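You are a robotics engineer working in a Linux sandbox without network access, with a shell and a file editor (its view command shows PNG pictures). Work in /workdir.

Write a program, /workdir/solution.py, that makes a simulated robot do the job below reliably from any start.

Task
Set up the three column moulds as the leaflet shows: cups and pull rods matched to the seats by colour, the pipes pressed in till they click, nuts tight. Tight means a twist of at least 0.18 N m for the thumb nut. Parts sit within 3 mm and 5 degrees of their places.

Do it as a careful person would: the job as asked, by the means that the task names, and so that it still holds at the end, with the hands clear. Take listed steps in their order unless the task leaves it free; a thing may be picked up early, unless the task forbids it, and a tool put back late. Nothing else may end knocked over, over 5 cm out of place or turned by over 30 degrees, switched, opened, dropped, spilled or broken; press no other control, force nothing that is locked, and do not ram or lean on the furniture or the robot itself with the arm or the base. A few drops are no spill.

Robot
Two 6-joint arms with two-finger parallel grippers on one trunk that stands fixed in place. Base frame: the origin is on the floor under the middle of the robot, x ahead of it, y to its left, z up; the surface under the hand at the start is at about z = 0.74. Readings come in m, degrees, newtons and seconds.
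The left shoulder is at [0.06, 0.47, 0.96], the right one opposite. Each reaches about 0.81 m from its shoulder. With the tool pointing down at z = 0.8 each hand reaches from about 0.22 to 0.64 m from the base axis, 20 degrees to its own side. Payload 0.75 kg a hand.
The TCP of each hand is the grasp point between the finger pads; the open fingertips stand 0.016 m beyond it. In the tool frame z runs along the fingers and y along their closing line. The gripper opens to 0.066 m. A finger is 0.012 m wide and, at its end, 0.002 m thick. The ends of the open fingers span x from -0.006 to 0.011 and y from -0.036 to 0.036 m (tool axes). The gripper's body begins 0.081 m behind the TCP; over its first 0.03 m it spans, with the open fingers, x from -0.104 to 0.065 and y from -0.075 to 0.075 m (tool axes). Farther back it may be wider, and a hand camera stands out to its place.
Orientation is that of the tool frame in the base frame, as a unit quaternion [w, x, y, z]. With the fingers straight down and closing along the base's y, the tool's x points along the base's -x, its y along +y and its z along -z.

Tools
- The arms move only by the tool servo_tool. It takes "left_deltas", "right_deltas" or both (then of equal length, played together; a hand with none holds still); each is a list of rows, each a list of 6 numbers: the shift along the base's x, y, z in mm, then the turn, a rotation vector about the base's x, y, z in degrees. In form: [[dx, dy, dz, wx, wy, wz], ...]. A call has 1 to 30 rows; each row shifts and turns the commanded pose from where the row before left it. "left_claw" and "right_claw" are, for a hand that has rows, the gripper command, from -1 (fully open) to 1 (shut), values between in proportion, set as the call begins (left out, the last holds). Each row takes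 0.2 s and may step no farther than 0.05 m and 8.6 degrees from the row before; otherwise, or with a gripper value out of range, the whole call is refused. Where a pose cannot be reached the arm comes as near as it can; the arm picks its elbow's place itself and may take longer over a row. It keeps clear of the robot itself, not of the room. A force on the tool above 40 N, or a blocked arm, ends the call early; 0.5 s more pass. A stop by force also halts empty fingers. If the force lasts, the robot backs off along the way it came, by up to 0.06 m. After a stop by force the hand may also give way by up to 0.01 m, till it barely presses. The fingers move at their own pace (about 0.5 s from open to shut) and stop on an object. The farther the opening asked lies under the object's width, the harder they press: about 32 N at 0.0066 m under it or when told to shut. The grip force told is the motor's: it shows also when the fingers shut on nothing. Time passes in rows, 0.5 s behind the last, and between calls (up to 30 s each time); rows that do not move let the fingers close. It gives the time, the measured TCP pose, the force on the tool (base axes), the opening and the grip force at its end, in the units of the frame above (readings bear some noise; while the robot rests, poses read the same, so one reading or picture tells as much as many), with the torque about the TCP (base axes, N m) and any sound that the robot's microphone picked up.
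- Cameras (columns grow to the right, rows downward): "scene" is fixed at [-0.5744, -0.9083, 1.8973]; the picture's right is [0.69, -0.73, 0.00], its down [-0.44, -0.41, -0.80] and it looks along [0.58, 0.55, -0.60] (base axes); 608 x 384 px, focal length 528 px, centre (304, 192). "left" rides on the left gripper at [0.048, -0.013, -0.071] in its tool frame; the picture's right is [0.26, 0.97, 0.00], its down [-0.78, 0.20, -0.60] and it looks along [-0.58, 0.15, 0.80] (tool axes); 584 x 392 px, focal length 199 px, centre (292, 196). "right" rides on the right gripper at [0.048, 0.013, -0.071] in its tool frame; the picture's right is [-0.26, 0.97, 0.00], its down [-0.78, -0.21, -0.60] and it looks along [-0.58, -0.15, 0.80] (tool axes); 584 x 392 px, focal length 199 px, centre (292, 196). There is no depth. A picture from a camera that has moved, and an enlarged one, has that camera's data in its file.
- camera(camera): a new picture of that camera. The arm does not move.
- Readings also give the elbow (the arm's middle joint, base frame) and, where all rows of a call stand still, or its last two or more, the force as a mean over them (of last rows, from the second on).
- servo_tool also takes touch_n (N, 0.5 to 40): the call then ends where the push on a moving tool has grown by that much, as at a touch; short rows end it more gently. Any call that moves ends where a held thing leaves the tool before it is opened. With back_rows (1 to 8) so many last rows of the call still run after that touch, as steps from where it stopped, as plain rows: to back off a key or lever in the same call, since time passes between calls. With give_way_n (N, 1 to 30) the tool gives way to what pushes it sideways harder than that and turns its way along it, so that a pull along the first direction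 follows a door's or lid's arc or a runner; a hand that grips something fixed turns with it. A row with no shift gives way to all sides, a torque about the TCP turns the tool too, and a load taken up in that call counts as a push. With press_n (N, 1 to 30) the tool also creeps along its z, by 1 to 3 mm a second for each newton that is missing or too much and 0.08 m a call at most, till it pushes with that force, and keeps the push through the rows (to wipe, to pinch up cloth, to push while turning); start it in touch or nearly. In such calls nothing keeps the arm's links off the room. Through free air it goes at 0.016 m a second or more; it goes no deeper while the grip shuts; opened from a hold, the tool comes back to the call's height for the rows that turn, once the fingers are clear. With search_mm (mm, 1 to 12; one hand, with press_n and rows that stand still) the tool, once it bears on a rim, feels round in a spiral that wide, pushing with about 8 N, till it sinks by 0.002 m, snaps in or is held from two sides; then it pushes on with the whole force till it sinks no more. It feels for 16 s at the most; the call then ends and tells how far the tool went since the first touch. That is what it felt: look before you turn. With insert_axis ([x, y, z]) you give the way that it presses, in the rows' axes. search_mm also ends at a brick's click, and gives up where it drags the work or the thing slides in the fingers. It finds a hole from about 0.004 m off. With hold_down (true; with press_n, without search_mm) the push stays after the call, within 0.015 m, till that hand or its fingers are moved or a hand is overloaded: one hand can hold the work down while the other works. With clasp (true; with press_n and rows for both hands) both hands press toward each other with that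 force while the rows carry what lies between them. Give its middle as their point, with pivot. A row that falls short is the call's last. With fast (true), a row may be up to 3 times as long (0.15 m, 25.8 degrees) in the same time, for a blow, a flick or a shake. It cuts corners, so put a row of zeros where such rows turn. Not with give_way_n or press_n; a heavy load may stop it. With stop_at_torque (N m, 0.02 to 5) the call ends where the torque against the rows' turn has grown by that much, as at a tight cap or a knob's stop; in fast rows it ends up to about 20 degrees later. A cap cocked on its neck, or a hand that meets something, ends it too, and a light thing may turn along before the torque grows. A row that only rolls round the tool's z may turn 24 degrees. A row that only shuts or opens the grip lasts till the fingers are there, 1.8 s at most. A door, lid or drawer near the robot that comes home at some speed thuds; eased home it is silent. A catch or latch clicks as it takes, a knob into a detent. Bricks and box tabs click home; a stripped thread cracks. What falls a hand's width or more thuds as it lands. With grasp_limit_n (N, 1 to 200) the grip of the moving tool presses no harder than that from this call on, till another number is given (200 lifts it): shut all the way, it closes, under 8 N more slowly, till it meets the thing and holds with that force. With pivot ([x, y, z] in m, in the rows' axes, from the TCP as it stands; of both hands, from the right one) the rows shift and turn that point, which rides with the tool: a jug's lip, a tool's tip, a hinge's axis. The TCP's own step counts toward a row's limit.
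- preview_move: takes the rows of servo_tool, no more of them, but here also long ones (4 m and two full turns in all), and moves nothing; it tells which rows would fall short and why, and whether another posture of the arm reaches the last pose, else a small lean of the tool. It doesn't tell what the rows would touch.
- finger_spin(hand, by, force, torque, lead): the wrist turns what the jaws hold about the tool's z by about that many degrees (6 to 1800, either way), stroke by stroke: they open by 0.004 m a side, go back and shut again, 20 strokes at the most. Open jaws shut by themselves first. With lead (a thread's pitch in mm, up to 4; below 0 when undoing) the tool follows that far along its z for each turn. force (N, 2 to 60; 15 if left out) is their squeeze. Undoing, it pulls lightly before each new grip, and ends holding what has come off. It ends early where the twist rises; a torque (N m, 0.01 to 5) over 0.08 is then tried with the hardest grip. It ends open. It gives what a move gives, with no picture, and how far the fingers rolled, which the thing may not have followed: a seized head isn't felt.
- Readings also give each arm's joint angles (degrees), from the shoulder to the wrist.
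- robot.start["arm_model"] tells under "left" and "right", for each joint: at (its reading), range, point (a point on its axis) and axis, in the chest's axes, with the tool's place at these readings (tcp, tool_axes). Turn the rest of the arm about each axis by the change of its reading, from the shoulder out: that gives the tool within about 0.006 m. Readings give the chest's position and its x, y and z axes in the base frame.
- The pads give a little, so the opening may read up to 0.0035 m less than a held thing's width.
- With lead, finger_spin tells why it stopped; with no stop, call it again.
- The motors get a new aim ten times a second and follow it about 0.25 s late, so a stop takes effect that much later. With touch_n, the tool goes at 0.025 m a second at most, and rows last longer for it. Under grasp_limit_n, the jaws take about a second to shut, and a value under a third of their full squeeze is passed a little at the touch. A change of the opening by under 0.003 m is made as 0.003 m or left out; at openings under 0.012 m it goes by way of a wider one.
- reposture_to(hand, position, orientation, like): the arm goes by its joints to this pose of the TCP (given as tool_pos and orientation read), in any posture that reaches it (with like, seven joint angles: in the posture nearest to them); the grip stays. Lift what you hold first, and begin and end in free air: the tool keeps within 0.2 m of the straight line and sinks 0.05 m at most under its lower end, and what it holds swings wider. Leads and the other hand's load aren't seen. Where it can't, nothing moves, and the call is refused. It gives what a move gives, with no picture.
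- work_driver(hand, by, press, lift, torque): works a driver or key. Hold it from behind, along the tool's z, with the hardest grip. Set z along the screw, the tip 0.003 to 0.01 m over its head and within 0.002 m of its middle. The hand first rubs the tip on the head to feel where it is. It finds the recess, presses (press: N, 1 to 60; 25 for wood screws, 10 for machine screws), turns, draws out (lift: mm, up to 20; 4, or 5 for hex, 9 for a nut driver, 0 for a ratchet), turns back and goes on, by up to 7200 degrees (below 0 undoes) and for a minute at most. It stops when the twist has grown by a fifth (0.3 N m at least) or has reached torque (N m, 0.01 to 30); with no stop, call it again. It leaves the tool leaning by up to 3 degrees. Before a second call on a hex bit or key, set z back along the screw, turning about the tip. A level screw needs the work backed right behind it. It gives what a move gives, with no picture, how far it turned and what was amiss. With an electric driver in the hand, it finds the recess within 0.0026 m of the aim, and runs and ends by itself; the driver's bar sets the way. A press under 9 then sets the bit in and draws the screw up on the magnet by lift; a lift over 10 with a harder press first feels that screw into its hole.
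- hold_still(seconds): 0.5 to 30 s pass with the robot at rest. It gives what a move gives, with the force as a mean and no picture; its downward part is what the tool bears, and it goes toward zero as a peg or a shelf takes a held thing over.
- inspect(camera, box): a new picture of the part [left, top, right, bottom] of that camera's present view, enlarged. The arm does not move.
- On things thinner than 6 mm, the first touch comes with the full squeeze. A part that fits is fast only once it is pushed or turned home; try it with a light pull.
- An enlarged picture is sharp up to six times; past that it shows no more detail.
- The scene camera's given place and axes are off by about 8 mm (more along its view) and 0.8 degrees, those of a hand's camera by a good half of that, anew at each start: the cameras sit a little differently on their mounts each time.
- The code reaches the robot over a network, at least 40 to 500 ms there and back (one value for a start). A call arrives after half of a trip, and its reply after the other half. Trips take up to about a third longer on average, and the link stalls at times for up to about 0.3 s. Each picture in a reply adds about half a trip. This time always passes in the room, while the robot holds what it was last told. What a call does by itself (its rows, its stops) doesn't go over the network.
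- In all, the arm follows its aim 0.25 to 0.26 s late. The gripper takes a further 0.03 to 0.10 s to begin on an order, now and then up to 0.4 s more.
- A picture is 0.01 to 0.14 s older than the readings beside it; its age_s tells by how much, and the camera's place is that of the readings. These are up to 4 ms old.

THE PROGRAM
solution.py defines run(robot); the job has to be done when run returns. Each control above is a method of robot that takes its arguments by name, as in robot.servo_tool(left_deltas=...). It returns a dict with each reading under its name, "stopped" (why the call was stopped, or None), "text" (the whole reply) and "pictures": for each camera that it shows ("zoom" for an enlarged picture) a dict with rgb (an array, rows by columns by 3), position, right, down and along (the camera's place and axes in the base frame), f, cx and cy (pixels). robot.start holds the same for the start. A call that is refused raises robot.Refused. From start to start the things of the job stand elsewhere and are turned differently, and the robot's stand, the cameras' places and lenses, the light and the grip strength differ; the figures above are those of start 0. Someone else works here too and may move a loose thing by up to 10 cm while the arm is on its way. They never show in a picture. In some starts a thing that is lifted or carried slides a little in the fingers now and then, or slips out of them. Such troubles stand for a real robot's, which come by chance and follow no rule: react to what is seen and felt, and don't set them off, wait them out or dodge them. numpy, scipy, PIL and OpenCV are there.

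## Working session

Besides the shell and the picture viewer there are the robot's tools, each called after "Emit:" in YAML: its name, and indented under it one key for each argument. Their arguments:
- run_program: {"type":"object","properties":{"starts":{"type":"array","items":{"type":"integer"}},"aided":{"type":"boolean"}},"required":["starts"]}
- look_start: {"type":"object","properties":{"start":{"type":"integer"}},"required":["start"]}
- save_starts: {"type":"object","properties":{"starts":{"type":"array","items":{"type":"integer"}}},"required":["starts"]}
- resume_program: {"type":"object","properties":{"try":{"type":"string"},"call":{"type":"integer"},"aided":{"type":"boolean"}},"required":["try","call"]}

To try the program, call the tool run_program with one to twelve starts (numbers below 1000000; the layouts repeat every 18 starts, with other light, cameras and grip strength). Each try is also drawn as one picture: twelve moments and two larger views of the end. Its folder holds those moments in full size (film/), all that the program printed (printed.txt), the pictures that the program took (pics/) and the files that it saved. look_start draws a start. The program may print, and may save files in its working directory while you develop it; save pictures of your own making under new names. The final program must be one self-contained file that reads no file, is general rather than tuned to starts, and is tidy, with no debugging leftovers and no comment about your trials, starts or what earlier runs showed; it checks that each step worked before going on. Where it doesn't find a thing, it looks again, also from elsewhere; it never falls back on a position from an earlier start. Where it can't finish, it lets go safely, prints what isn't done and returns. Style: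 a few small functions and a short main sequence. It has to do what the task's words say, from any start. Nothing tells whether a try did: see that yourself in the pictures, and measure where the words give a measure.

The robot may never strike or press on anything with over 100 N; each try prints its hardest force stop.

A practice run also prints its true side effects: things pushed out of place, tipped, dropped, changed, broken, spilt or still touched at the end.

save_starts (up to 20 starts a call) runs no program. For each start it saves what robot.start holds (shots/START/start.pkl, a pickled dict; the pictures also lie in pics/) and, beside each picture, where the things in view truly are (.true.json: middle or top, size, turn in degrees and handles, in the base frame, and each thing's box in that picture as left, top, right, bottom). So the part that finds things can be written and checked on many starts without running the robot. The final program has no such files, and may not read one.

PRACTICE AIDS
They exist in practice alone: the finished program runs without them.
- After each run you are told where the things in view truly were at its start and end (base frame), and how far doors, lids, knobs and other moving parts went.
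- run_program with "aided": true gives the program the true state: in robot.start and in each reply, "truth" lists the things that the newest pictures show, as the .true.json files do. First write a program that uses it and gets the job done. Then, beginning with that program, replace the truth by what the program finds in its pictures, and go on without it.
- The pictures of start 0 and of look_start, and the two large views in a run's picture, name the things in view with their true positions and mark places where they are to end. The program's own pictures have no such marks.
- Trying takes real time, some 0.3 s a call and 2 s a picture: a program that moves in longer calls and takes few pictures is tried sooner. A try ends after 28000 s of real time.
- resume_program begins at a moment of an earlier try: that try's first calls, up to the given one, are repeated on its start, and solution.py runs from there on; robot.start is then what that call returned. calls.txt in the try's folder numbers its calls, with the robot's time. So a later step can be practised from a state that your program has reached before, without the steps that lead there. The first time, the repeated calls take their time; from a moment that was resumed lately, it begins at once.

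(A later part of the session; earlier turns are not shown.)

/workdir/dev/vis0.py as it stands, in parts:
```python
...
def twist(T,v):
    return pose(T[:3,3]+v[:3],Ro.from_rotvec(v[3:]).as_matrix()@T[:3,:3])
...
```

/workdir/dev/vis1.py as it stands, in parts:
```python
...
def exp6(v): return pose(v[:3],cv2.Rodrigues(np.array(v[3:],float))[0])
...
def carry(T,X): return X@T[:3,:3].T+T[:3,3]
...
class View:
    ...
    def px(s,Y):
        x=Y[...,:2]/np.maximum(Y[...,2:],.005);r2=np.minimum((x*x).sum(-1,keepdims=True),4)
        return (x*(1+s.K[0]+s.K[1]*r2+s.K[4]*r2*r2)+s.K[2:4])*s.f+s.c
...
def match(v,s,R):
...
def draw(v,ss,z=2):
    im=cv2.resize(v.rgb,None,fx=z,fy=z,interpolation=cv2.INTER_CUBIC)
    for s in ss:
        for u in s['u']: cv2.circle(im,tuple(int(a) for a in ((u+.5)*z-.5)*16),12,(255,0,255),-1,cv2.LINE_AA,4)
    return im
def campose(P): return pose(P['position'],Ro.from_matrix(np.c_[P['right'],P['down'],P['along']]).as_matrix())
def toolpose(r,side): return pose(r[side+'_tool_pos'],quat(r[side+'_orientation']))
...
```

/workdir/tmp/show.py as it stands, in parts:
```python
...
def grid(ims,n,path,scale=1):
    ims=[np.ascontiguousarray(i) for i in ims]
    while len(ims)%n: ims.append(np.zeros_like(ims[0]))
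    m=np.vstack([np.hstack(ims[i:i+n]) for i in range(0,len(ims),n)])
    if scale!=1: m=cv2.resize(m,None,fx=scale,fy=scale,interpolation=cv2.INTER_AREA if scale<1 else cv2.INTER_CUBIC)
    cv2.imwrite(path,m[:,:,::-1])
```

```bash
cd /workdir; grep -v '^left\|^chest' runs/008_start12/o.txt | cut -c1-900
```

```text
big
  5.0 [-3.5 -0.7 -3.2] [-1.19  1.36  0.04] [42.6, 39.9, 0.0, 38.8, -0.6, 88.2, 2.5] [-10.7, -10.4, -4.3]
  6.2 [-2.8 -0.2 -3.2] [-1.15  1.25  0.03] [42.6, 40.0, 0.0, 38.5, -0.6, 88.2, 2.4] [-10.4, -8.2, -4.1]
  7.5 [-2.7 -0.2 -3.1] [-1.15  1.25  0.03] [42.6, 40.0, 0.0, 38.5, -0.6, 88.2, 2.4] [-10.1, -9.5, -4.7]
  8.7 [-2.6 -0.1 -3. ] [-1.11  1.15  0.03] [42.6, 40.0, 0.0, 38.5, -0.6, 88.2, 2.4] [-9.3, -7.3, -4.1]
  9.9 [-2.5  0.  -2.9] [-1.11  1.15  0.03] [42.6, 40.1, 0.0, 38.4, -0.6, 88.2, 2.4] [-9.1, -8.1, -3.7]
  11.1 [-2.4  0.  -2.9] [-1.11  1.15  0.03] [42.6, 40.1, 0.0, 38.4, -0.6, 88.2, 2.4] [-7.9, -7.3, -3.1]
  15.9 [-2.1  0.2 -3. ] [-0.97  1.08  0.04] [42.6, 40.1, 0.0, 38.3, -0.6, 88.2, 2.3] [-6.4, -5.4, -2.1]
down 40
  17.0 [ -1.7   0.5 -13.4] [-1.62  1.82  0.11] [42.6, 39.4, 0.0, 49.1, -0.6, 79.0, 2.3] [12.0, 11.8, 1.4]
  18.2 [ -1.8   0.4 -13.2] [-1.63  1.81  0.25] [42.6, 39.2, 0.0, 49.4, -0.6, 78.8, 2.3] [10.7, 9.9, 2.3]
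  19.4 [ -1.8   0.3 -13.1] [-1.59  1.7   0.25] [42.6, 39.2, 0.0, 49.4, -0.6, 78.8, 2.3] [10.3, 9.9, 2.0]
  20.7 [ -1.8   0.3 -13. ] [-1.59  1.7   0.25] [42.6, 39.2, 0.0, 49.5, -0.6, 78.8, 2.3] [9.7, 9.4, 1.4]
  21.9 [ -1.9   0.2 -12.9] [-1.59  1.7   0.25] [42.6, 39.2, 0.0, 49.5, -0.6, 78.8, 2.3] [9.3, 9.1, 0.9]
  23.1 [ -1.9   0.  -12.4] [-1.59  1.7   0.25] [42.6, 39.1, 0.0, 49.5, -0.7, 78.8, 2.3] [8.8, 7.5, 1.7]
  27.9 [ -2.   -0.2 -11.9] [-1.59  1.7   0.25] [42.6, 39.0, 0.0, 49.6, -0.7, 78.7, 2.3] [7.2, 7.2, 0.9]
tang 1.4
  28.8 [ -3.    0.9 -11.9] [-1.59  1.7   0.25] [42.5, 39.0, 0.0, 49.6, -0.7, 78.7, 2.3] [3.6, 4.3, -0.3]
  30.0 [ -3.    0.8 -11.7] [-1.59  1.7   0.25] [42.5, 39.0, 0.0, 49.6, -0.7, 78.7, 2.3] [3.5, 3.8, -0.9]
  31.2 [ -3.    0.8 -11.5] [-1.55  1.59  0.24] [42.5, 39.0, 0.0, 49.6, -0.7, 78.7, 2.3] [4.1, 3.5, 0.2]
  32.5 [ -2.8   0.6 -11.1] [-1.55  1.59  0.24] [42.5, 38.9, 0.0, 49.6, -0.7, 78.7, 2.3] [1.8, 0.9, -1.1]
  37.2 [ -2.7   0.3 -10.4] [-1.4   1.52  0.25] [42.5, 38.9, 0.0, 49.6, -0.7, 78.8, 2.3] [3.2, 4.3, 0.4]
tang 1.4
  38.1 [ -3.6   1.2 -10.3] [-1.52  1.48  0.34] [42.5, 38.9, 0.0, 49.5, -0.7, 78.8, 2.2] [4.0, 4.1, -0.2]
  39.4 [ -3.4   0.9 -10.2] [-1.51  1.49  0.24] [42.5, 38.9, 0.0, 49.6, -0.7, 78.8, 2.1] [3.4, 3.4, -0.2]
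  40.6 [ -3.3   0.8 -10. ] [-1.51  1.49  0.24] [42.4, 38.8, 0.0, 49.6, -0.7, 78.8, 2.1] [3.8, 4.8, 0.6]
  41.8 [ -3.4   1.  -10.1] [-1.51  1.49  0.24] [42.4, 38.8, 0.0, 49.6, -0.7, 78.8, 2.1] [2.6, 4.4, 0.7]
  46.5 [-3.2  0.6 -9.4] [-1.47  1.38  0.23] [42.4, 38.8, 0.0, 49.5, -0.6, 78.8, 2.1] [-0.1, 1.3, -0.8]
tang 1.4
  47.5 [-3.9  1.3 -9.3] [-1.49  1.37  0.34] [42.4, 38.8, 0.0, 49.5, -0.6, 78.8, 2.0] [2.3, 3.0, -0.6]
  48.7 [-3.8  1.2 -9.2] [-1.47  1.38  0.23] [42.3, 38.8, 0.0, 49.5, -0.6, 78.8, 2.0] [2.5, 2.2, -0.9]
  49.9 [-3.7  1.1 -9.1] [-1.47  1.38  0.23] [42.3, 38.7, 0.0, 49.5, -0.6, 78.8, 2.0] [2.0, 3.9, -0.2]
  51.2 [-3.5  1.2 -8.8] [-1.47  1.38  0.23] [42.3, 38.7, 0.0, 49.5, -0.6, 78.8, 2.0] [2.5, 3.6, 0.6]
  55.9 [-3.2  0.9 -8.4] [-1.33  1.31  0.24] [42.3, 38.7, 0.0, 49.5, -0.6, 78.8, 2.0] [1.9, 1.9, -0.2]
rad 1.4
  56.8 [-4.1 -0.3 -6.9] [-1.33  1.31  0.24] [42.3, 38.7, 0.0, 49.3, -0.6, 79.1, 2.0] [-7.9, -7.7, -3.3]
  58.0 [-4.  -0.3 -6.7] [-1.33  1.31  0.24] [42.3, 38.7, 0.0, 49.2, -0.6, 79.1, 2.0] [-7.9, -6.8, -3.1]
  59.3 [-3.8 -0.3 -6.5] [-1.33  1.31  0.24] [42.3, 38.7, 0.0, 49.2, -0.6, 79.1, 2.0] [-6.5, -5.6, -2.5]
  60.5 [-3.8 -0.3 -6.3] [-1.33  1.31  0.24] [42.2, 38.7, 0.0, 49.1, -0.6, 79.1, 2.0] [-6.5, -5.4, -3.0]
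  65.2 [-3.2 -0.3 -5.7] [-1.29  1.2   0.23] [42.2, 38.7, 0.0, 49.0, -0.6, 79.1, 2.0] [-4.3, -3.8, -1.2]
rad 1.4
  66.2 [-4.  -1.2 -3.9] [-1.14  1.12  0.28] [42.2, 38.7, 0.0, 48.6, -0.6, 79.3, 1.9] [-10.0, -7.8, -4.5]
  67.4 [-3.9 -1.1 -3.7] [-1.14  1.12  0.28] [42.2, 38.8, 0.0, 48.6, -0.6, 79.3, 1.9] [-9.7, -8.2, -3.7]
  68.6 [-3.8 -1.1 -3.6] [-1.14  1.12  0.28] [42.2, 38.8, 0.0, 48.5, -0.6, 79.3, 1.9] [-8.6, -7.9, -3.1]
  69.8 [-3.7 -1.  -3.5] [-1.14  1.12  0.28] [42.2, 38.8, 0.0, 48.5, -0.6, 79.3, 1.9] [-8.1, -7.0, -2.7]
  74.6 [-3.5 -0.6 -3.2] [-1.1   1.02  0.28] [42.2, 38.8, 0.0, 48.4, -0.6, 79.4, 1.9] [-5.4, -4.2, -2.0]
rad 1.4
  75.5 [-3.9 -1.6 -2.3] [-1.1   1.02  0.28] [42.2, 39.0, 0.0, 47.9, -0.6, 79.7, 1.9] [-10.8, -10.4, -3.0]
  76.7 [-3.7 -1.4 -2.5] [-1.1   1.02  0.28] [42.2, 39.1, 0.0, 47.8, -0.6, 79.7, 1.9] [-11.0, -8.6, -3.6]
  78.0 [-3.6 -1.4 -2.4] [-1.1   1.02  0.28] [42.2, 39.1, 0.0, 47.7, -0.6, 79.7, 1.9] [-9.9, -7.5, -2.8]
  79.2 [-3.5 -1.3 -2.3] [-1.1   1.02  0.28] [42.2, 39.1, 0.0, 47.7, -0.6, 79.7, 1.9] [-9.4, -8.0, -2.9]
  83.9 [-3.2 -1.  -2.3] [-0.99  1.05  0.29] [42.1, 39.2, 0.0, 47.6, -0.6, 79.7, 1.9] [-6.3, -6.2, -1.4]
down 2
  84.9 [-2.9 -0.7 -0.2] [-0.95  0.95  0.29] [42.1, 39.2, 0.0, 47.6, -0.6, 79.6, 1.9] [-4.8, -3.7, 0.4]
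  86.1 [-2.8 -0.7 -0.3] [-0.95  0.95  0.29] [42.1, 39.2, 0.0, 47.5, -0.6, 79.6, 1.9] [-4.0, -3.1, 0.5]
  87.3 [-2.7 -0.8 -0.5] [-0.95  0.95  0.29] [42.1, 39.2, 0.0, 47.5, -0.6, 79.6, 1.9] [-3.8, -3.4, 0.0]
  88.5 [-2.7 -0.8 -0.6] [-0.95  0.95  0.29] [42.1, 39.2, 0.0, 47.5, -0.6, 79.6, 1.9] [-3.2, -3.6, -0.6]
  93.3 [-2.2 -1.  -0.9] [-0.94  0.95  0.18] [42.1, 39.3, 0.0, 47.5, -0.6, 79.6, 1.9] [-2.9, -1.2, 0.3]
down 2
  94.2 [-1.7 -0.3  1.2] [-0.75  0.78  0.18] [42.1, 39.3, 0.0, 47.5, -0.6, 79.3, 1.9] [-0.1, 0.2, 1.3]
  95.4 [-1.7 -0.3  1. ] [-0.75  0.78  0.18] [42.1, 39.3, 0.0, 47.5, -0.6, 79.3, 1.9] [-0.7, -0.4, 1.8]
  96.7 [-1.7 -0.4  0.7] [-0.75  0.78  0.18] [42.1, 39.3, 0.0, 47.6, -0.6, 79.3, 1.8] [0.2, -0.4, 1.4]
  97.9 [-1.7 -0.5  0.7] [-0.77  0.77  0.29] [42.1, 39.3, 0.0, 47.6, -0.6, 79.3, 1.8] [-0.7, -0.1, 1.9]
  102.6 [-1.6 -0.5 -0.1] [-0.81  0.88  0.29] [42.1, 39.4, 0.0, 47.6, -0.6, 79.3, 1.8] [-1.1, -1.0, 0.9]
down 2
  103.5 [-1.5 -0.3 -0.6] [-0.77  0.77  0.29] [42.1, 39.4, 0.0, 48.1, -0.6, 78.7, 1.8] [4.2, 3.9, 2.3]
  104.8 [-1.6 -0.3 -0.9] [-0.81  0.88  0.29] [42.1, 39.4, 0.0, 48.2, -0.6, 78.7, 1.8] [3.3, 2.8, 2.6]
  106.0 [-1.6 -0.4 -1.1] [-0.81  0.88  0.29] [42.1, 39.4, 0.0, 48.2, -0.6, 78.7, 1.8] [2.9, 3.8, 1.4]
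  107.2 [-1.3 -0.5 -1.3] [-0.81  0.88  0.29] [42.1, 39.4, 0.0, 48.2, -0.6, 78.7, 1.8] [3.0, 3.3, 2.2]
  112.0 [-1.8 -0.7 -2.2] [-0.95  0.95  0.29] [42.1, 39.4, 0.0, 48.3, -0.6, 78.7, 1.8] [1.4, 1.8, 2.0]
up 30
  113.1 [-2.  -1.1 -3.5] [-0.98  1.07  0.15] [42.1, 40.5, 0.0, 40.9, -0.6, 85.3, 1.8] [-10.3, -10.2, -3.4]
  114.3 [-1.9 -1.1 -3.1] [-1.13  1.14  0.14] [42.1, 40.5, 0.0, 40.7, -0.6, 85.4, 1.8] [-10.7, -9.8, -4.4]
  115.5 [-1.8 -1.  -3. ] [-0.98  1.07  0.15] [42.1, 40.5, 0.0, 40.7, -0.6, 85.4, 1.8] [-10.1, -8.8, -3.8]
  116.8 [-1.6 -1.  -3. ] [-0.98  1.07  0.15] [42.1, 40.6, 0.0, 40.6, -0.6, 85.4, 1.8] [-10.0, -8.0, -3.9]
  118.0 [-1.7 -0.7 -3.1] [-0.98  1.07  0.15] [42.1, 40.6, 0.0, 40.6, -0.6, 85.4, 1.8] [-9.6, -8.2, -3.6]
  119.2 [-1.6 -0.7 -3. ] [-0.98  1.07  0.15] [42.0, 40.6, 0.0, 40.5, -0.6, 85.4, 1.8] [-8.7, -6.5, -2.4]
  124.0 [-1.3 -0.7 -3.1] [-0.98  1.07  0.15] [42.0, 40.6, 0.0, 40.5, -0.6, 85.4, 1.8] [-3.9, -3.4, -0.8]
126.1 t: 128.6
right_tool_pos: [0.3597, -0.2009, 0.9979]
right_orientation: [-0.009, -0.004, 1.0, -0.009]
right_force: [4.3, 3.0, 0.0]
right_mean force: [5.03, 3.51, 0.14]
right_torque: [0.06, -0.04, 0.11]
right_opening: 0.0
right_gripper_force: 0.1
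right_joint angles: [41.9, 10.1, 0.0, 89.0, 0.0, 82.3, 41.4]
right_elbow: [0.143, -0.3959, 1.245]
fingers rolled: 0.0
strokes: 0
stopped: the jaws are shut, and hold nothing
128.6 t: 130.9
right_tool_pos: [0.3595, -0.201, 0.998]
right_orientation: [-0.009, -0.004, 1.0, -0.009]
right_force: [4.6, 2.4, -0.4]
right_mean force: [4.09, 2.83, -0.61]
right_torque: [0.09, -0.04, 0.07]
right_opening: 0.0
right_gripper_force: 0.0
right_joint angles: [41.9, 10.1, 0.0, 89.0, 0.0, 82.3, 41.4]
right_elbow: [0.143, -0.3959, 1.245]
fingers rolled: 0.0
strokes: 0
stopped: the jaws are shut, and hold nothing
{'stopped': None, 'text': 'right hand would fall short: row 1 (row 1: the arm is stretched; short by 0.209 m and 0.0 degrees; no clear posture reaches the last pose from here)', 'right hand would fall short': 'row 1 (row 1: the arm is stretched; short by 0.209 m and 0.0 degrees; no clear posture reaches the last pose from here)', 'pictures': {}}
```

```bash
cd /workdir
cat > tmp/fg.py <<'E'
import sys;sys.path[:0]=['dev','tmp']
from vis1 import *;from show import grid
log=pickle.load(open(f'runs/006_start12/log.pkl','rb'))
ims=[l['P']['rgb'] for l in log if l['kind']=='pic' and l['tag'].startswith('claw')]
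g=lambda im:(255*(im/255.)**.55).astype(np.uint8)
grid([g(i) for i in ims],2,'tmp/a.png',1.4)
E
python3 tmp/fg.py
```

```text
(no output)
```

View /workdir/tmp/a.png

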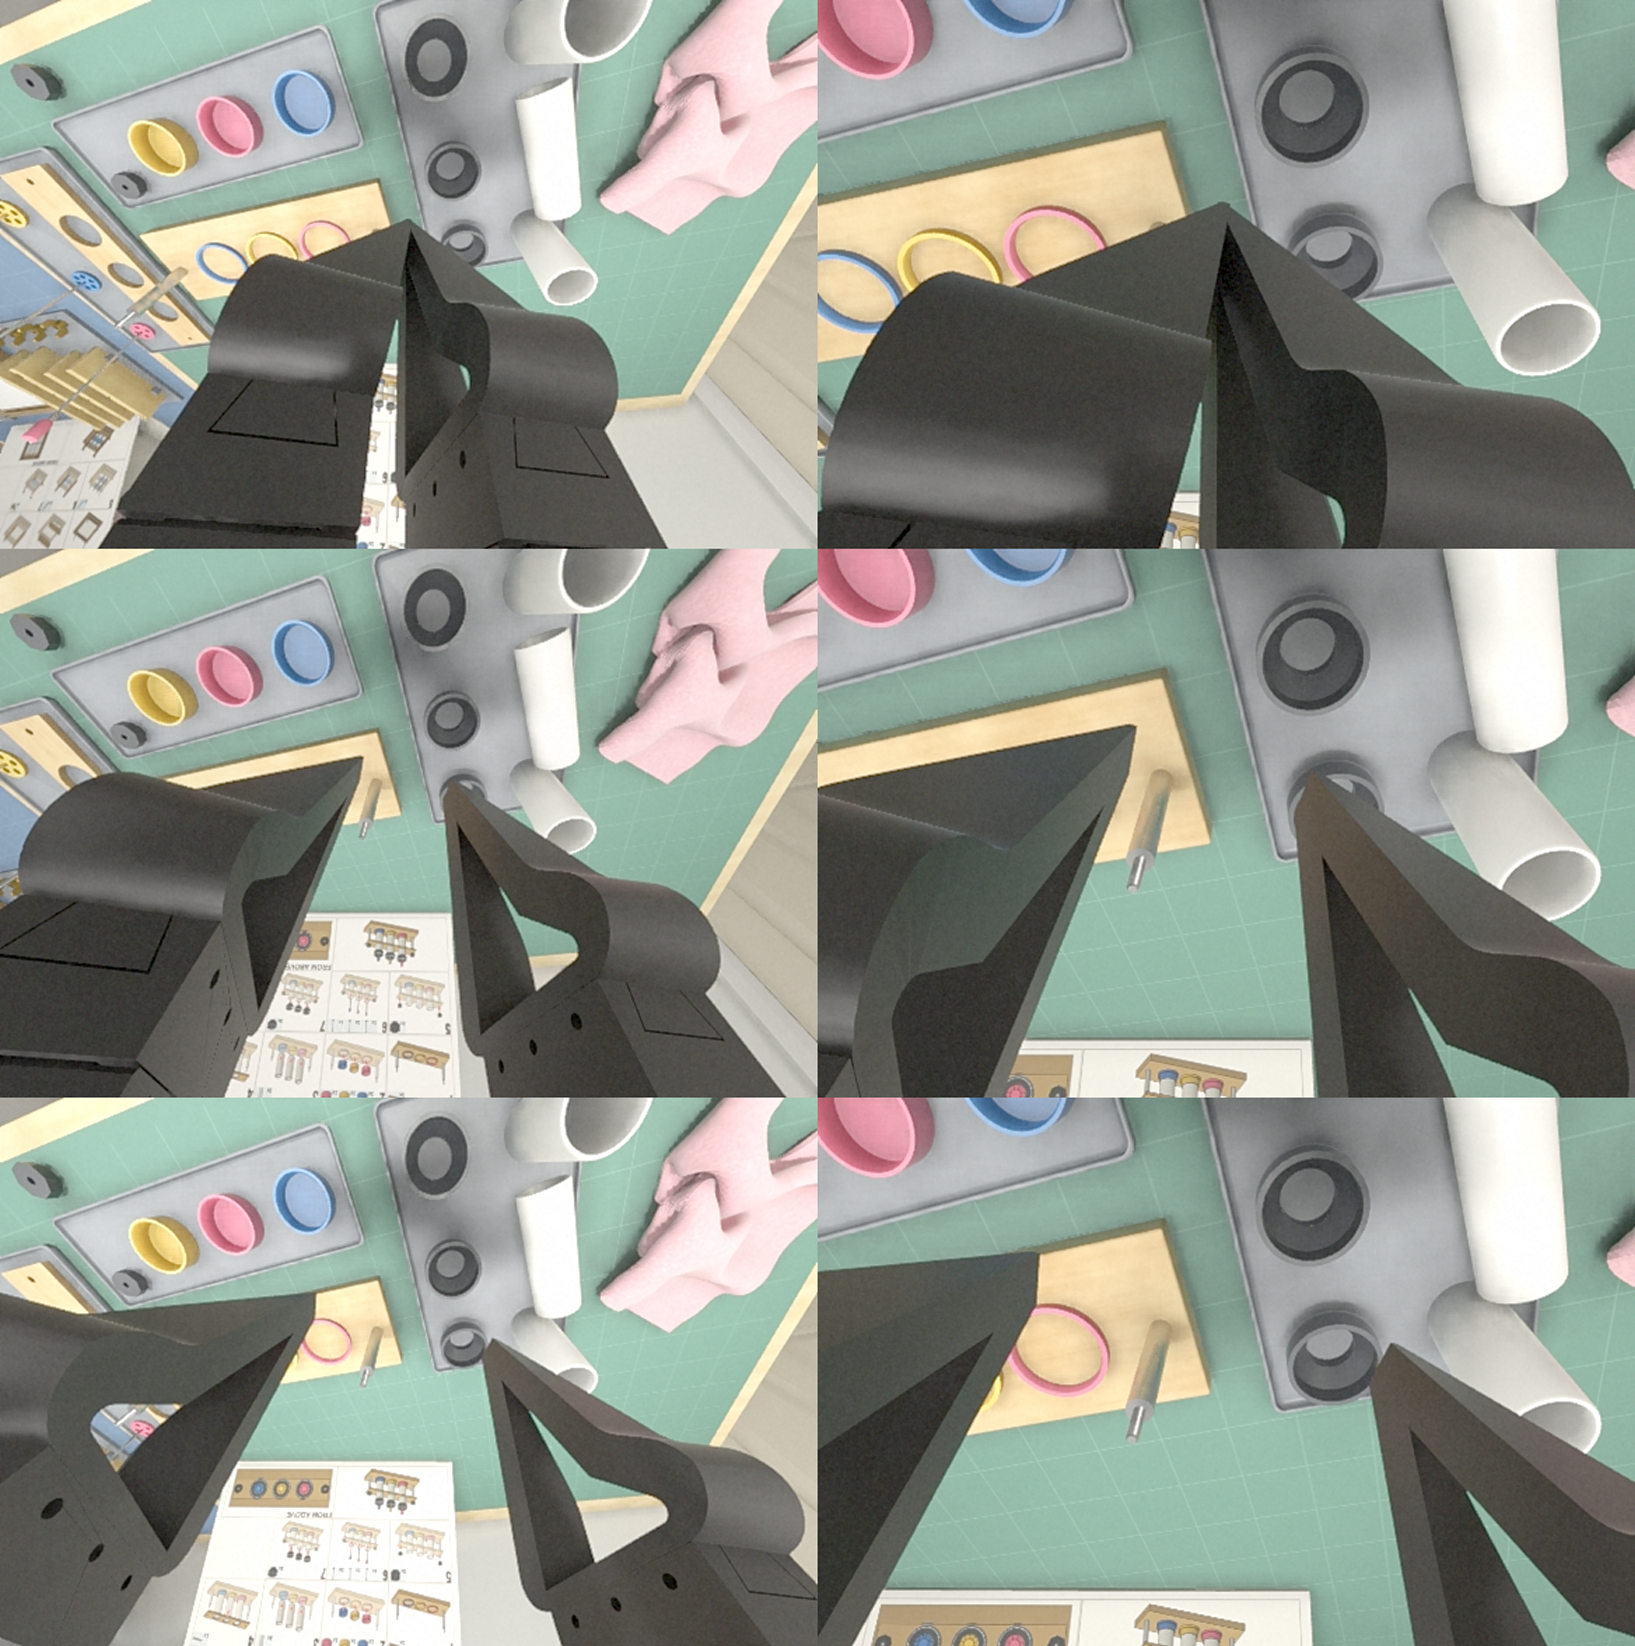

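```bash
mkdir -p /workdir/src; cd /workdir/src; cat > a_geom.py <<'E'
"""Sets up the three column moulds: cups, pipes, brace, thumb nuts, pull rods and collars.

Parts are found by fitting edge models to the hand cameras' pictures. One Kalman filter holds the
poses of all parts together with the errors of the arms and cameras, so every picture also
calibrates the robot. Lengths are in metres and angles in radians, but shapes are given in mm.
"""
import cv2
import numpy as np
from scipy.linalg import block_diag
from scipy.spatial import ConvexHull
from scipy.spatial.transform import Rotation

MM, DEG = 1e-3, np.pi / 180
X, Y, Z = 0, 1, 2
TABLE, TRAY = 0.740, 0.744
RNG = np.random.default_rng(0)
norm = np.linalg.norm


class Trouble(Exception):
    """A step did not work."""


# ---------------------------------------------------------------- poses

def pose(position=(0, 0, 0), axes=np.eye(3)):
    T = np.eye(4)
    T[:3, :3], T[:3, 3] = axes, position
    return T


def shift(x=0, y=0, z=0):
    return pose((x, y, z))


def turn(axis, angle):
    T, i, j = np.eye(4), (axis + 1) % 3, (axis + 2) % 3
    T[i, i] = T[j, j] = np.cos(angle)
    T[j, i] = np.sin(angle)
    T[i, j] = -T[j, i]
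    return T


def inv(T):
    return pose(-T[:3, 3] @ T[:3, :3], T[:3, :3].T)


def apply(T, points):
    return points @ T[:3, :3].T + T[:3, 3]


def from_twist(twist):
    return pose(twist[:3], cv2.Rodrigues(np.array(twist[3:], float))[0])


def to_twist(T):
    return np.r_[T[:3, 3], Rotation.from_matrix(T[:3, :3]).as_rotvec()]


def adjoint(T):
    A = np.zeros((6, 6))
    x, y, z = T[:3, 3]
    A[:3, :3] = A[3:, 3:] = T[:3, :3]
    A[:3, 3:] = np.array([[0, -z, y], [z, 0, -x], [-y, x, 0]]) @ T[:3, :3]
    return A


def spread(mm, deg):
    """Covariance of a pose from standard deviations, one for all three axes or one for each."""
    return np.diag(np.r_[np.ones(3) * mm * MM, np.ones(3) * deg * DEG] ** 2)


class Frame:
    """A pose relative to a parent frame, or to the room. All frames share one error covariance."""
    frames, cov = [], np.zeros((0, 0))

    def __init__(self, parent, nominal, cov):
        self.parent, self.nominal, self.fix = parent, nominal, np.eye(4)
        self.slot = slice(len(Frame.cov), len(Frame.cov) + 6)
        Frame.frames.append(self)
        Frame.cov = block_diag(Frame.cov, cov)

    def pose(self):
        T = self.nominal @ self.fix
        return self.parent.pose() @ T if self.parent else T

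    def jacobian(self, other):
        """How the errors of all frames show in this frame's pose as seen from the other."""
        J, back = np.zeros((6, len(Frame.cov))), inv(self.pose())
        for frame, sign in ((self, 1), (other, -1)):
            while frame:
                J[:, frame.slot] += sign * adjoint(back @ frame.pose())
                frame = frame.parent
        return J

    def doubt(self, other):
        J = self.jacobian(other)
        return J @ Frame.cov @ J.T

    def loosen(self, cov, keep=1.0):
        """Adds uncertainty, and keeps only a share of the present error."""
        Frame.cov[self.slot] *= keep
        Frame.cov[:, self.slot] *= keep
        Frame.cov[self.slot, self.slot] += cov

    def put(self, parent, nominal, cov):
        self.parent, self.nominal, self.fix = parent, nominal, np.eye(4)
        self.loosen(cov, keep=0)

    def attach(self, parent, cov):
        """Changes the parent and keeps the pose."""
        A = np.eye(len(Frame.cov))
        A[self.slot] = self.jacobian(parent)
        Frame.cov = A @ Frame.cov @ A.T
        T = inv(parent.pose()) @ self.pose() if parent else self.pose()
        self.parent, self.nominal, self.fix = parent, T, np.eye(4)
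        self.loosen(cov)

    def observe(self, other, change, before, after):
        """Takes in a fit that moved this frame by `change` and narrowed its covariance."""
        gain = Frame.cov @ self.jacobian(other).T @ np.linalg.inv(before)
        Frame.cov -= gain @ (before - after) @ gain.T
        Frame.cov = (Frame.cov + Frame.cov.T) / 2
        for frame in Frame.frames:
            frame.fix = frame.fix @ from_twist(gain[frame.slot] @ change)


E
cat > b_shape.py <<'E'
# ---------------------------------------------------------------- shapes

# Contrast of each material against an average background: log brightness, log R/G, log G/B.
MATERIALS = dict(none=(0, 0, 0), unknown=(0, 0, 0), finger=(-1, 0, 0), steel=(0, .1, 0),
                 wood=(0, .3, .35), white=(.4, 0, 0), black=(-.6, 0, 0),
                 pink=(0, .6, -.2), yellow=(0, .3, .9), blue=(0, -.45, -.4))
CONTRAST = np.array(list(MATERIALS.values()))
UNKNOWN, FINGER, FAR = 1, 2, 9.0


def segment(a, b, step):
    length = norm(b - a)
    n = max(2, int(length / step))
    return a + np.outer((np.arange(n) + .5) / n, b - a), np.tile((b - a) / length, (n, 1))


class Lathe:
    """A solid of revolution about z, from (radius, z) corners that run up its outer side."""

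    def __init__(self, material, profile, x=0, y=0):
        self.material = list(MATERIALS).index(material)
        self.profile, self.origin = np.array(profile) * MM, np.array([x, y, 0]) * MM
        r, z = self.profile.T
        self.centre = self.origin + [0, 0, (z.min() + z.max()) / 2]
        self.half = np.array([r.max(), np.ptp(z) / 2])
        self.radius = norm(self.half)

    def edges(self, eye, step):
        """Points and tangents of the corner circles, and of the outline as seen from the eye."""
        eye = eye - self.origin
        for r, z in np.unique(self.profile[self.profile[:, 0] > 0], axis=0):
            a = np.linspace(0, 2 * np.pi, max(12, int(2 * np.pi * r / step)), endpoint=False)
            cos, sin = np.cos(a), np.sin(a)
            yield self.origin + np.c_[r * cos, r * sin, 0 * a + z], np.c_[-sin, cos, 0 * a]
        for (r0, z0), (r1, z1) in zip(self.profile, self.profile[1:]):
            cos = (r0 + (r1 - r0) / (z1 - z0) * (eye[Z] - z0)) / norm(eye[:2]) if z1 > z0 else 1
            for side in (-1, 1) if abs(cos) < 1 else ():
                a = np.arctan2(eye[Y], eye[X]) + side * np.arccos(cos)
                ends = [self.origin + [r * np.cos(a), r * np.sin(a), z] for r, z in ((r0, z0), (r1, z1))]
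                yield segment(*ends, step)

    def cast(self, eye, rays):
        """Where each ray first hits, in ray lengths, and the z part of the normal there."""
        eye, (dx, dy, dz) = eye - self.origin, rays.T
        (r0, z0), (r1, z1) = self.profile[:-1].T[..., None], self.profile[1:].T[..., None]
        flat = z0 == z1
        slope = (r1 - r0) / np.where(flat, 1, z1 - z0)
        r = r0 + slope * (eye[Z] - z0)
        a = dx * dx + dy * dy - (slope * dz) ** 2
        b = dx * eye[X] + dy * eye[Y] - slope * r * dz
        root = np.sqrt(b * b - a * (eye[:2] @ eye[:2] - r * r))
        t = np.where(flat, (z0 - eye[Z]) / dz, (-b - np.sign(z1 - z0) * root) / a)
        r, z = np.hypot(eye[X] + t * dx, eye[Y] + t * dy), eye[Z] + t * dz
        t = np.where((np.where(flat, (r - r0) * (r - r1), (z - z0) * (z - z1)) < 0) & (t > 0), t, FAR)
        return t.min(0), ((r0 - r1) / np.hypot(r1 - r0, z1 - z0))[t.argmin(0), 0]

    def distance(self, points):
        d = points - self.centre
        return np.maximum(np.hypot(d[:, X], d[:, Y]) - self.half[0], abs(d[:, Z]) - self.half[1])


class Hull:
    """A convex solid, with (x, radius) holes along z."""

    def __init__(self, material, corners, holes=()):
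        self.material = list(MATERIALS).index(material)
        self.corners, self.holes = np.array(corners) * MM, np.reshape(holes, (-1, 2)) * MM
        self.centre = self.corners.mean(0)
        self.radius = norm(self.corners - self.centre, axis=1).max()
        self.planes = np.unique(ConvexHull(self.corners).equations.round(7), axis=0)
        on = abs(self.corners @ self.planes[:, :3].T + self.planes[:, 3]) < 1e-5
        self.lines = [(i, j) for i in range(len(on)) for j in range(i) if (on[i] & on[j]).sum() > 1]

    def edges(self, eye, step):
        for i, j in self.lines if self.material != UNKNOWN else ():
            yield segment(self.corners[i], self.corners[j], step)

    def cast(self, eye, rays):
        along = self.planes[:, :3] @ rays.T
        t = -(self.planes @ np.r_[eye, 1])[:, None] / along
        entries = np.where(along < 0, t, -FAR)
        near = entries.max(0)
        hit = (near > 0) & (near < np.where(along > 0, t, FAR).min(0))
        for x, r in self.holes:
            hit &= np.hypot(eye[X] + near * rays[:, X] - x, eye[Y] + near * rays[:, Y]) > r
        return np.where(hit, near, FAR), self.planes[entries.argmax(0), Z]

    def distance(self, points):
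        return (points @ self.planes[:, :3].T + self.planes[:, 3]).max(1)


def box(xs, ys, zs):
    return [(x, y, z) for x in xs for y in ys for z in zs]


E
cd ..; cat > tmp/fing.py <<'E'
import sys;sys.path[:0]=['dev','tmp']
from vis1 import *;from show import grid
np.set_printoptions(suppress=True,linewidth=200,precision=2)
# pictures: (group, P, tool pose, opening)
pics=[]
for s in range(18):
    S=pickle.load(open(f'shots/{s}/start.pkl','rb'))
    for side in ('left','right'): pics.append((f'{s}{side}',S['pictures'][side],toolpose(S,side),S[side+'_opening']))
for st in ('12','5'):
    for l in pickle.load(open(f'runs/006_start{st}/log.pkl','rb')):
        if l['kind']=='pic' and l['tag'].startswith('claw'): pics.append((st+'left',l['P'],toolpose(l['r'],'left'),l['r']['left_opening']))
g=dict(xf=-6,xn=6,t0=2,af=-17,an=17,t1=24,yi=0)
def finger(g,k,o):
    y=o*500;ZB=-28
    V=[(g['xf'],0,16),(g['xn'],0,16),(g['xf'],g['t0'],16),(g['xn'],g['t0'],16),(g['af'],g['yi'],ZB),(g['an'],g['yi'],ZB),(g['af'],g['t1'],ZB),(g['an'],g['t1'],ZB)]
    return np.array([(x,k*(y+d),z) for x,d,z in V])/1000
def lines(g,o):
    out=[]
    for k in (1,-1):
        V=finger(g,k,o)
        out+=[(V[0],V[4],.05,1),(V[0],V[1],.15,.85),(V[3],V[7],.05,.7)]
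    return out
def pts(g,o,M):
    U=[];T=[]
    for a,b,t0,t1 in lines(g,o):
        n=6 if np.linalg.norm(a-b)<.02 else 25
        x=a+np.linspace(t0,t1,n)[:,None]*(b-a);U.append(carry(M,x));T.append(carry(M,x+(b-a)*1e-3))
    return np.vstack(U),np.vstack(T)
ims=[]
for grp,P,T,o in pics[:8]+pics[36:42]:
    v=View(P);M=inv(campose(P))@T
    im=draw(v,[dict(u=v.px(pts(g,o,M)[0]))],1);ims.append((255*(im/255.)**.6).astype(np.uint8))
if __name__=='__main__': grid(ims,4,'tmp/a.png',.8)
E
python3 tmp/fing.py
```

```text
(no output)
```

View /workdir/tmp/a.png

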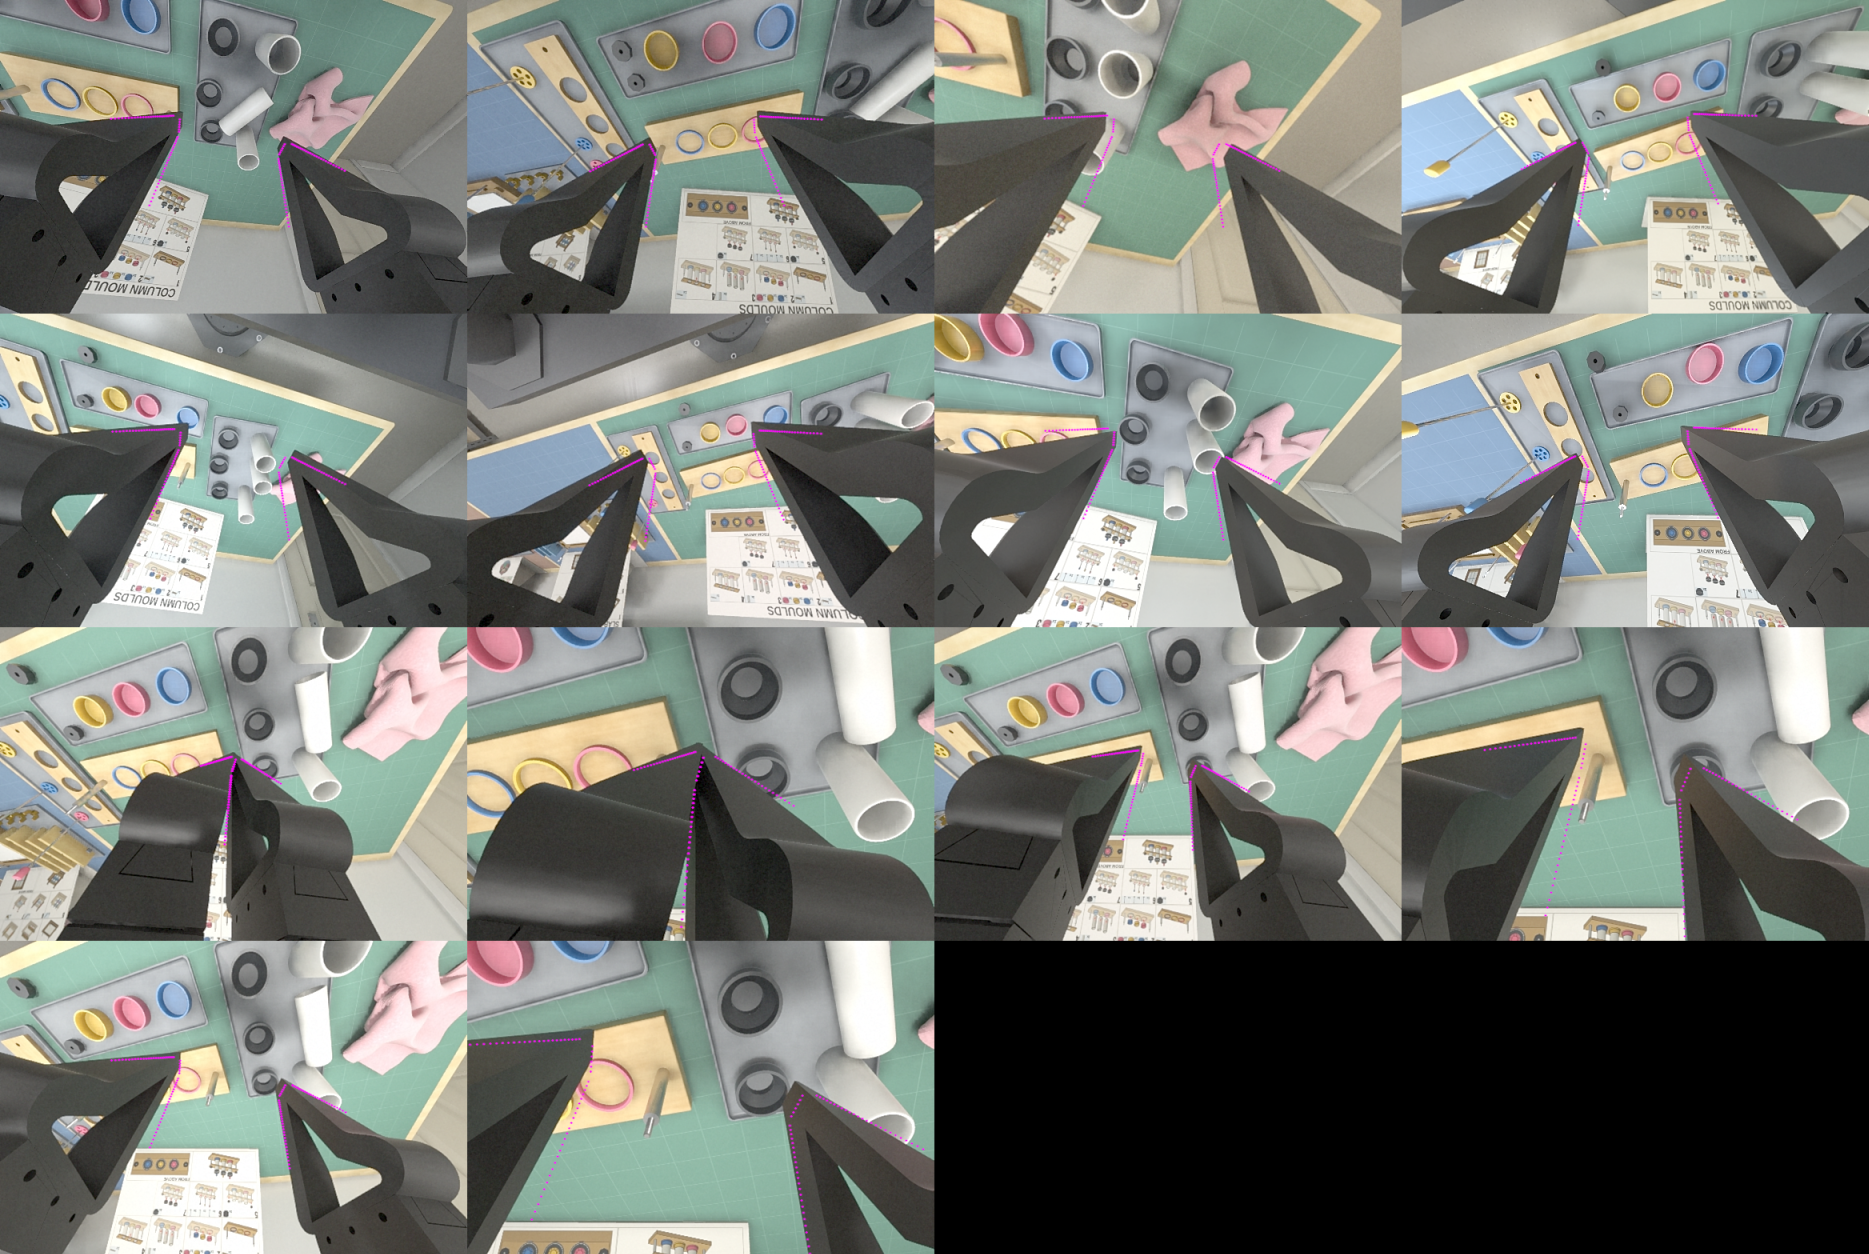

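```bash
cd /workdir; cat > tmp/fing2.py <<'E'
from fing import *
from scipy.optimize import least_squares
for grp,P,T,o in pics[:36:3]:
    M=inv(T)@campose(P);print(grp,P['f'],P['cx'],P['cy'],M[:3,3]*1000,M[:3,2],o)
views=[View(P) for _,P,_,_ in pics];groups=sorted({p[0] for p in pics})
E={k:np.zeros(6) for k in groups}
def proj(i,g,e):
    grp,P,T,o=pics[i];M=inv(exp6(e))@inv(campose(P))@T
    a,b=pts(g,o,M);u=views[i].px(a);t=views[i].px(b)-u;t/=np.linalg.norm(t,axis=1)[:,None];n=t[:,::-1]*[-1,1]
    h=len(u)//2
    # outward normals
    for k,sl in ((1,slice(0,h)),(-1,slice(h,None))):
        c=views[i].px(carry(M,finger(g,k,o).mean(0)));n[sl]*=np.sign(((u[sl]-c)*n[sl]).sum(1))[:,None]
    return u,n
def matchf(i,R):
    u,n=proj(i,g,E[pics[i][0]]);v=views[i]
    e,w=match(v,dict(u=u,n=n,con=np.tile([1.,0,0],(len(u),1))),R)
    if pics[i][3]<.01: w[:31]=0;w[56:87]=0
    return u+e[:,None]*n,n,w
keys=list(g)
for R in (25,15,10,6,4,3,2,2):
    Ms=[matchf(i,R*round(pics[i][1]['f']/199)) for i in range(len(pics))]
    def res(grp,g,e):
        return np.concatenate([((proj(i,g,e)[0]-Ms[i][0])*Ms[i][1]).sum(1)*np.sqrt(Ms[i][2])*199/pics[i][1]['f']*.5 for i in range(len(pics)) if pics[i][0]==grp])
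    sig=np.r_[[.004]*3,[.5*D]*3]
    # joint Gauss-Newton
    for it in range(3):
        N=len(keys)+6*len(groups);H=np.zeros((N,N));b=np.zeros(N);tot=[]
        for j,grp in enumerate(groups):
            r=res(grp,g,E[grp]);tot.append(r[r!=0])
            J=np.array([(res(grp,{**g,k:g[k]+.01},E[grp])-r)/.01 for k in keys]+[(res(grp,g,E[grp]+np.eye(6)[k]*1e-5)-r)/1e-5 for k in range(6)]).T
            w=1/(1+(r/(R/8))**2)**2;ix=np.r_[:len(keys),len(keys)+6*j+np.arange(6)]
            H[np.ix_(ix,ix)]+=J.T@(J*w[:,None]);b[ix]-=J.T@(w*r)
            H[ix[-6:],ix[-6:]]+=1/sig**2;b[ix[-6:]]-=E[grp]/sig**2
        H[range(len(keys)),range(len(keys))]+=.1 if R<15 else 100
        d=np.linalg.solve(H,b)
        for k,x in zip(keys,d): g[k]+=x
        for j,grp in enumerate(groups): E[grp]+=d[len(keys)+6*j:][:6]
    print(R,np.median(abs(np.concatenate(tot)))*2,{k:round(float(v),2) for k,v in g.items()})
A=np.array([E[k] for k in groups])/np.r_[[.001]*3,[D]*3]
for sd in ('left','right'):
    k=[sd in x for x in groups];print(sd,A[k].mean(0),A[k].std(0))
print({k:a.round(1) for k,a in zip(groups,A) if k in('1left','12left','5left')})
ims=[]
for i in list(range(0,10))+list(range(36,42)):
    im=draw(views[i],[dict(u=proj(i,g,E[pics[i][0]])[0])],1);ims.append((255*(im/255.)**.6).astype(np.uint8))
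grid(ims,4,'tmp/a.png',.8)
pickle.dump((g,E),open('tmp/fing.pkl','wb'))
E
python3 tmp/fing2.py
```

```text
0left 198.7 292.0 196.0 [ 48.45 -12.7  -70.62] [-0.58  0.15  0.8 ] 0.0661
1right 198.7 292.0 196.0 [ 47.34  13.11 -70.89] [-0.58 -0.15  0.8 ] 0.0661
3left 198.7 292.0 196.0 [ 47.88 -12.65 -70.65] [-0.58  0.15  0.8 ] 0.066
4right 198.7 292.0 196.0 [ 48.62  12.   -71.15] [-0.58 -0.15  0.8 ] 0.066
6left 198.7 292.0 196.0 [ 48.27 -13.06 -70.15] [-0.58  0.15  0.8 ] 0.066
7right 198.7 292.0 196.0 [ 48.04  11.65 -70.73] [-0.58 -0.15  0.8 ] 0.066
9left 198.7 292.0 196.0 [ 48.37 -13.02 -70.77] [-0.58  0.15  0.8 ] 0.0659
10right 198.7 292.0 196.0 [ 47.24  12.95 -70.86] [-0.58 -0.15  0.8 ] 0.0661
12left 198.7 292.0 196.0 [ 48.18 -12.86 -70.55] [-0.58  0.15  0.8 ] 0.066
13right 198.7 292.0 196.0 [ 48.44  11.3  -70.74] [-0.58 -0.15  0.8 ] 0.066
15left 198.7 292.0 196.0 [ 48.23 -12.98 -70.88] [-0.58  0.15  0.8 ] 0.0661
16right 198.7 292.0 196.0 [ 47.62  12.06 -70.99] [-0.58 -0.15  0.8 ] 0.066
25 0.7059378055136005 {'xf': -4.78, 'xn': 6.18, 't0': 1.79, 'af': -16.44, 'an': 15.15, 't1': 23.24, 'yi': 2.47}
15 0.2979413483687608 {'xf': -4.04, 'xn': 6.29, 't0': 1.38, 'af': -16.79, 'an': 14.76, 't1': 22.76, 'yi': 3.12}
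10 0.18070474870935782 {'xf': -1.85, 'xn': 8.44, 't0': 0.3, 'af': -16.44, 'an': 17.89, 't1': 18.15, 'yi': 3.8}
6 0.1662805214081583 {'xf': -1.64, 'xn': 8.69, 't0': 0.2, 'af': -16.42, 'an': 17.82, 't1': 19.0, 'yi': 3.87}
4 0.1570744736762535 {'xf': -1.53, 'xn': 8.74, 't0': 0.35, 'af': -16.45, 'an': 17.9, 't1': 18.99, 'yi': 3.92}
3 0.15078557904164747 {'xf': -1.47, 'xn': 8.71, 't0': 0.66, 'af': -16.45, 'an': 17.98, 't1': 18.92, 'yi': 3.96}
2 0.1455907088785255 {'xf': -1.44, 'xn': 8.4, 't0': 1.81, 'af': -16.58, 'an': 18.01, 't1': 18.94, 'yi': 4.03}
2 0.1337225089107903 {'xf': -1.44, 'xn': 8.25, 't0': 2.27, 'af': -16.8, 'an': 17.71, 't1': 19.9, 'yi': 4.15}
left [ 0.85  0.19  0.5   0.02  0.04 -0.14] [2.42 2.99 5.   0.12 0.1  0.21]
right [ 0.34 -0.12 -0.39  0.01 -0.    0.08] [2.07 2.08 2.95 0.1  0.1  0.29]
{'12left': array([ 2.5,  2.3, -6.9,  0.1, -0. , -0.4]), '1left': array([-0.6, -3.5, 13.3,  0.3,  0. , -0.3]), '5left': array([-2.5,  1.9,  2. ,  0.1,  0.2, -0.4])}
```

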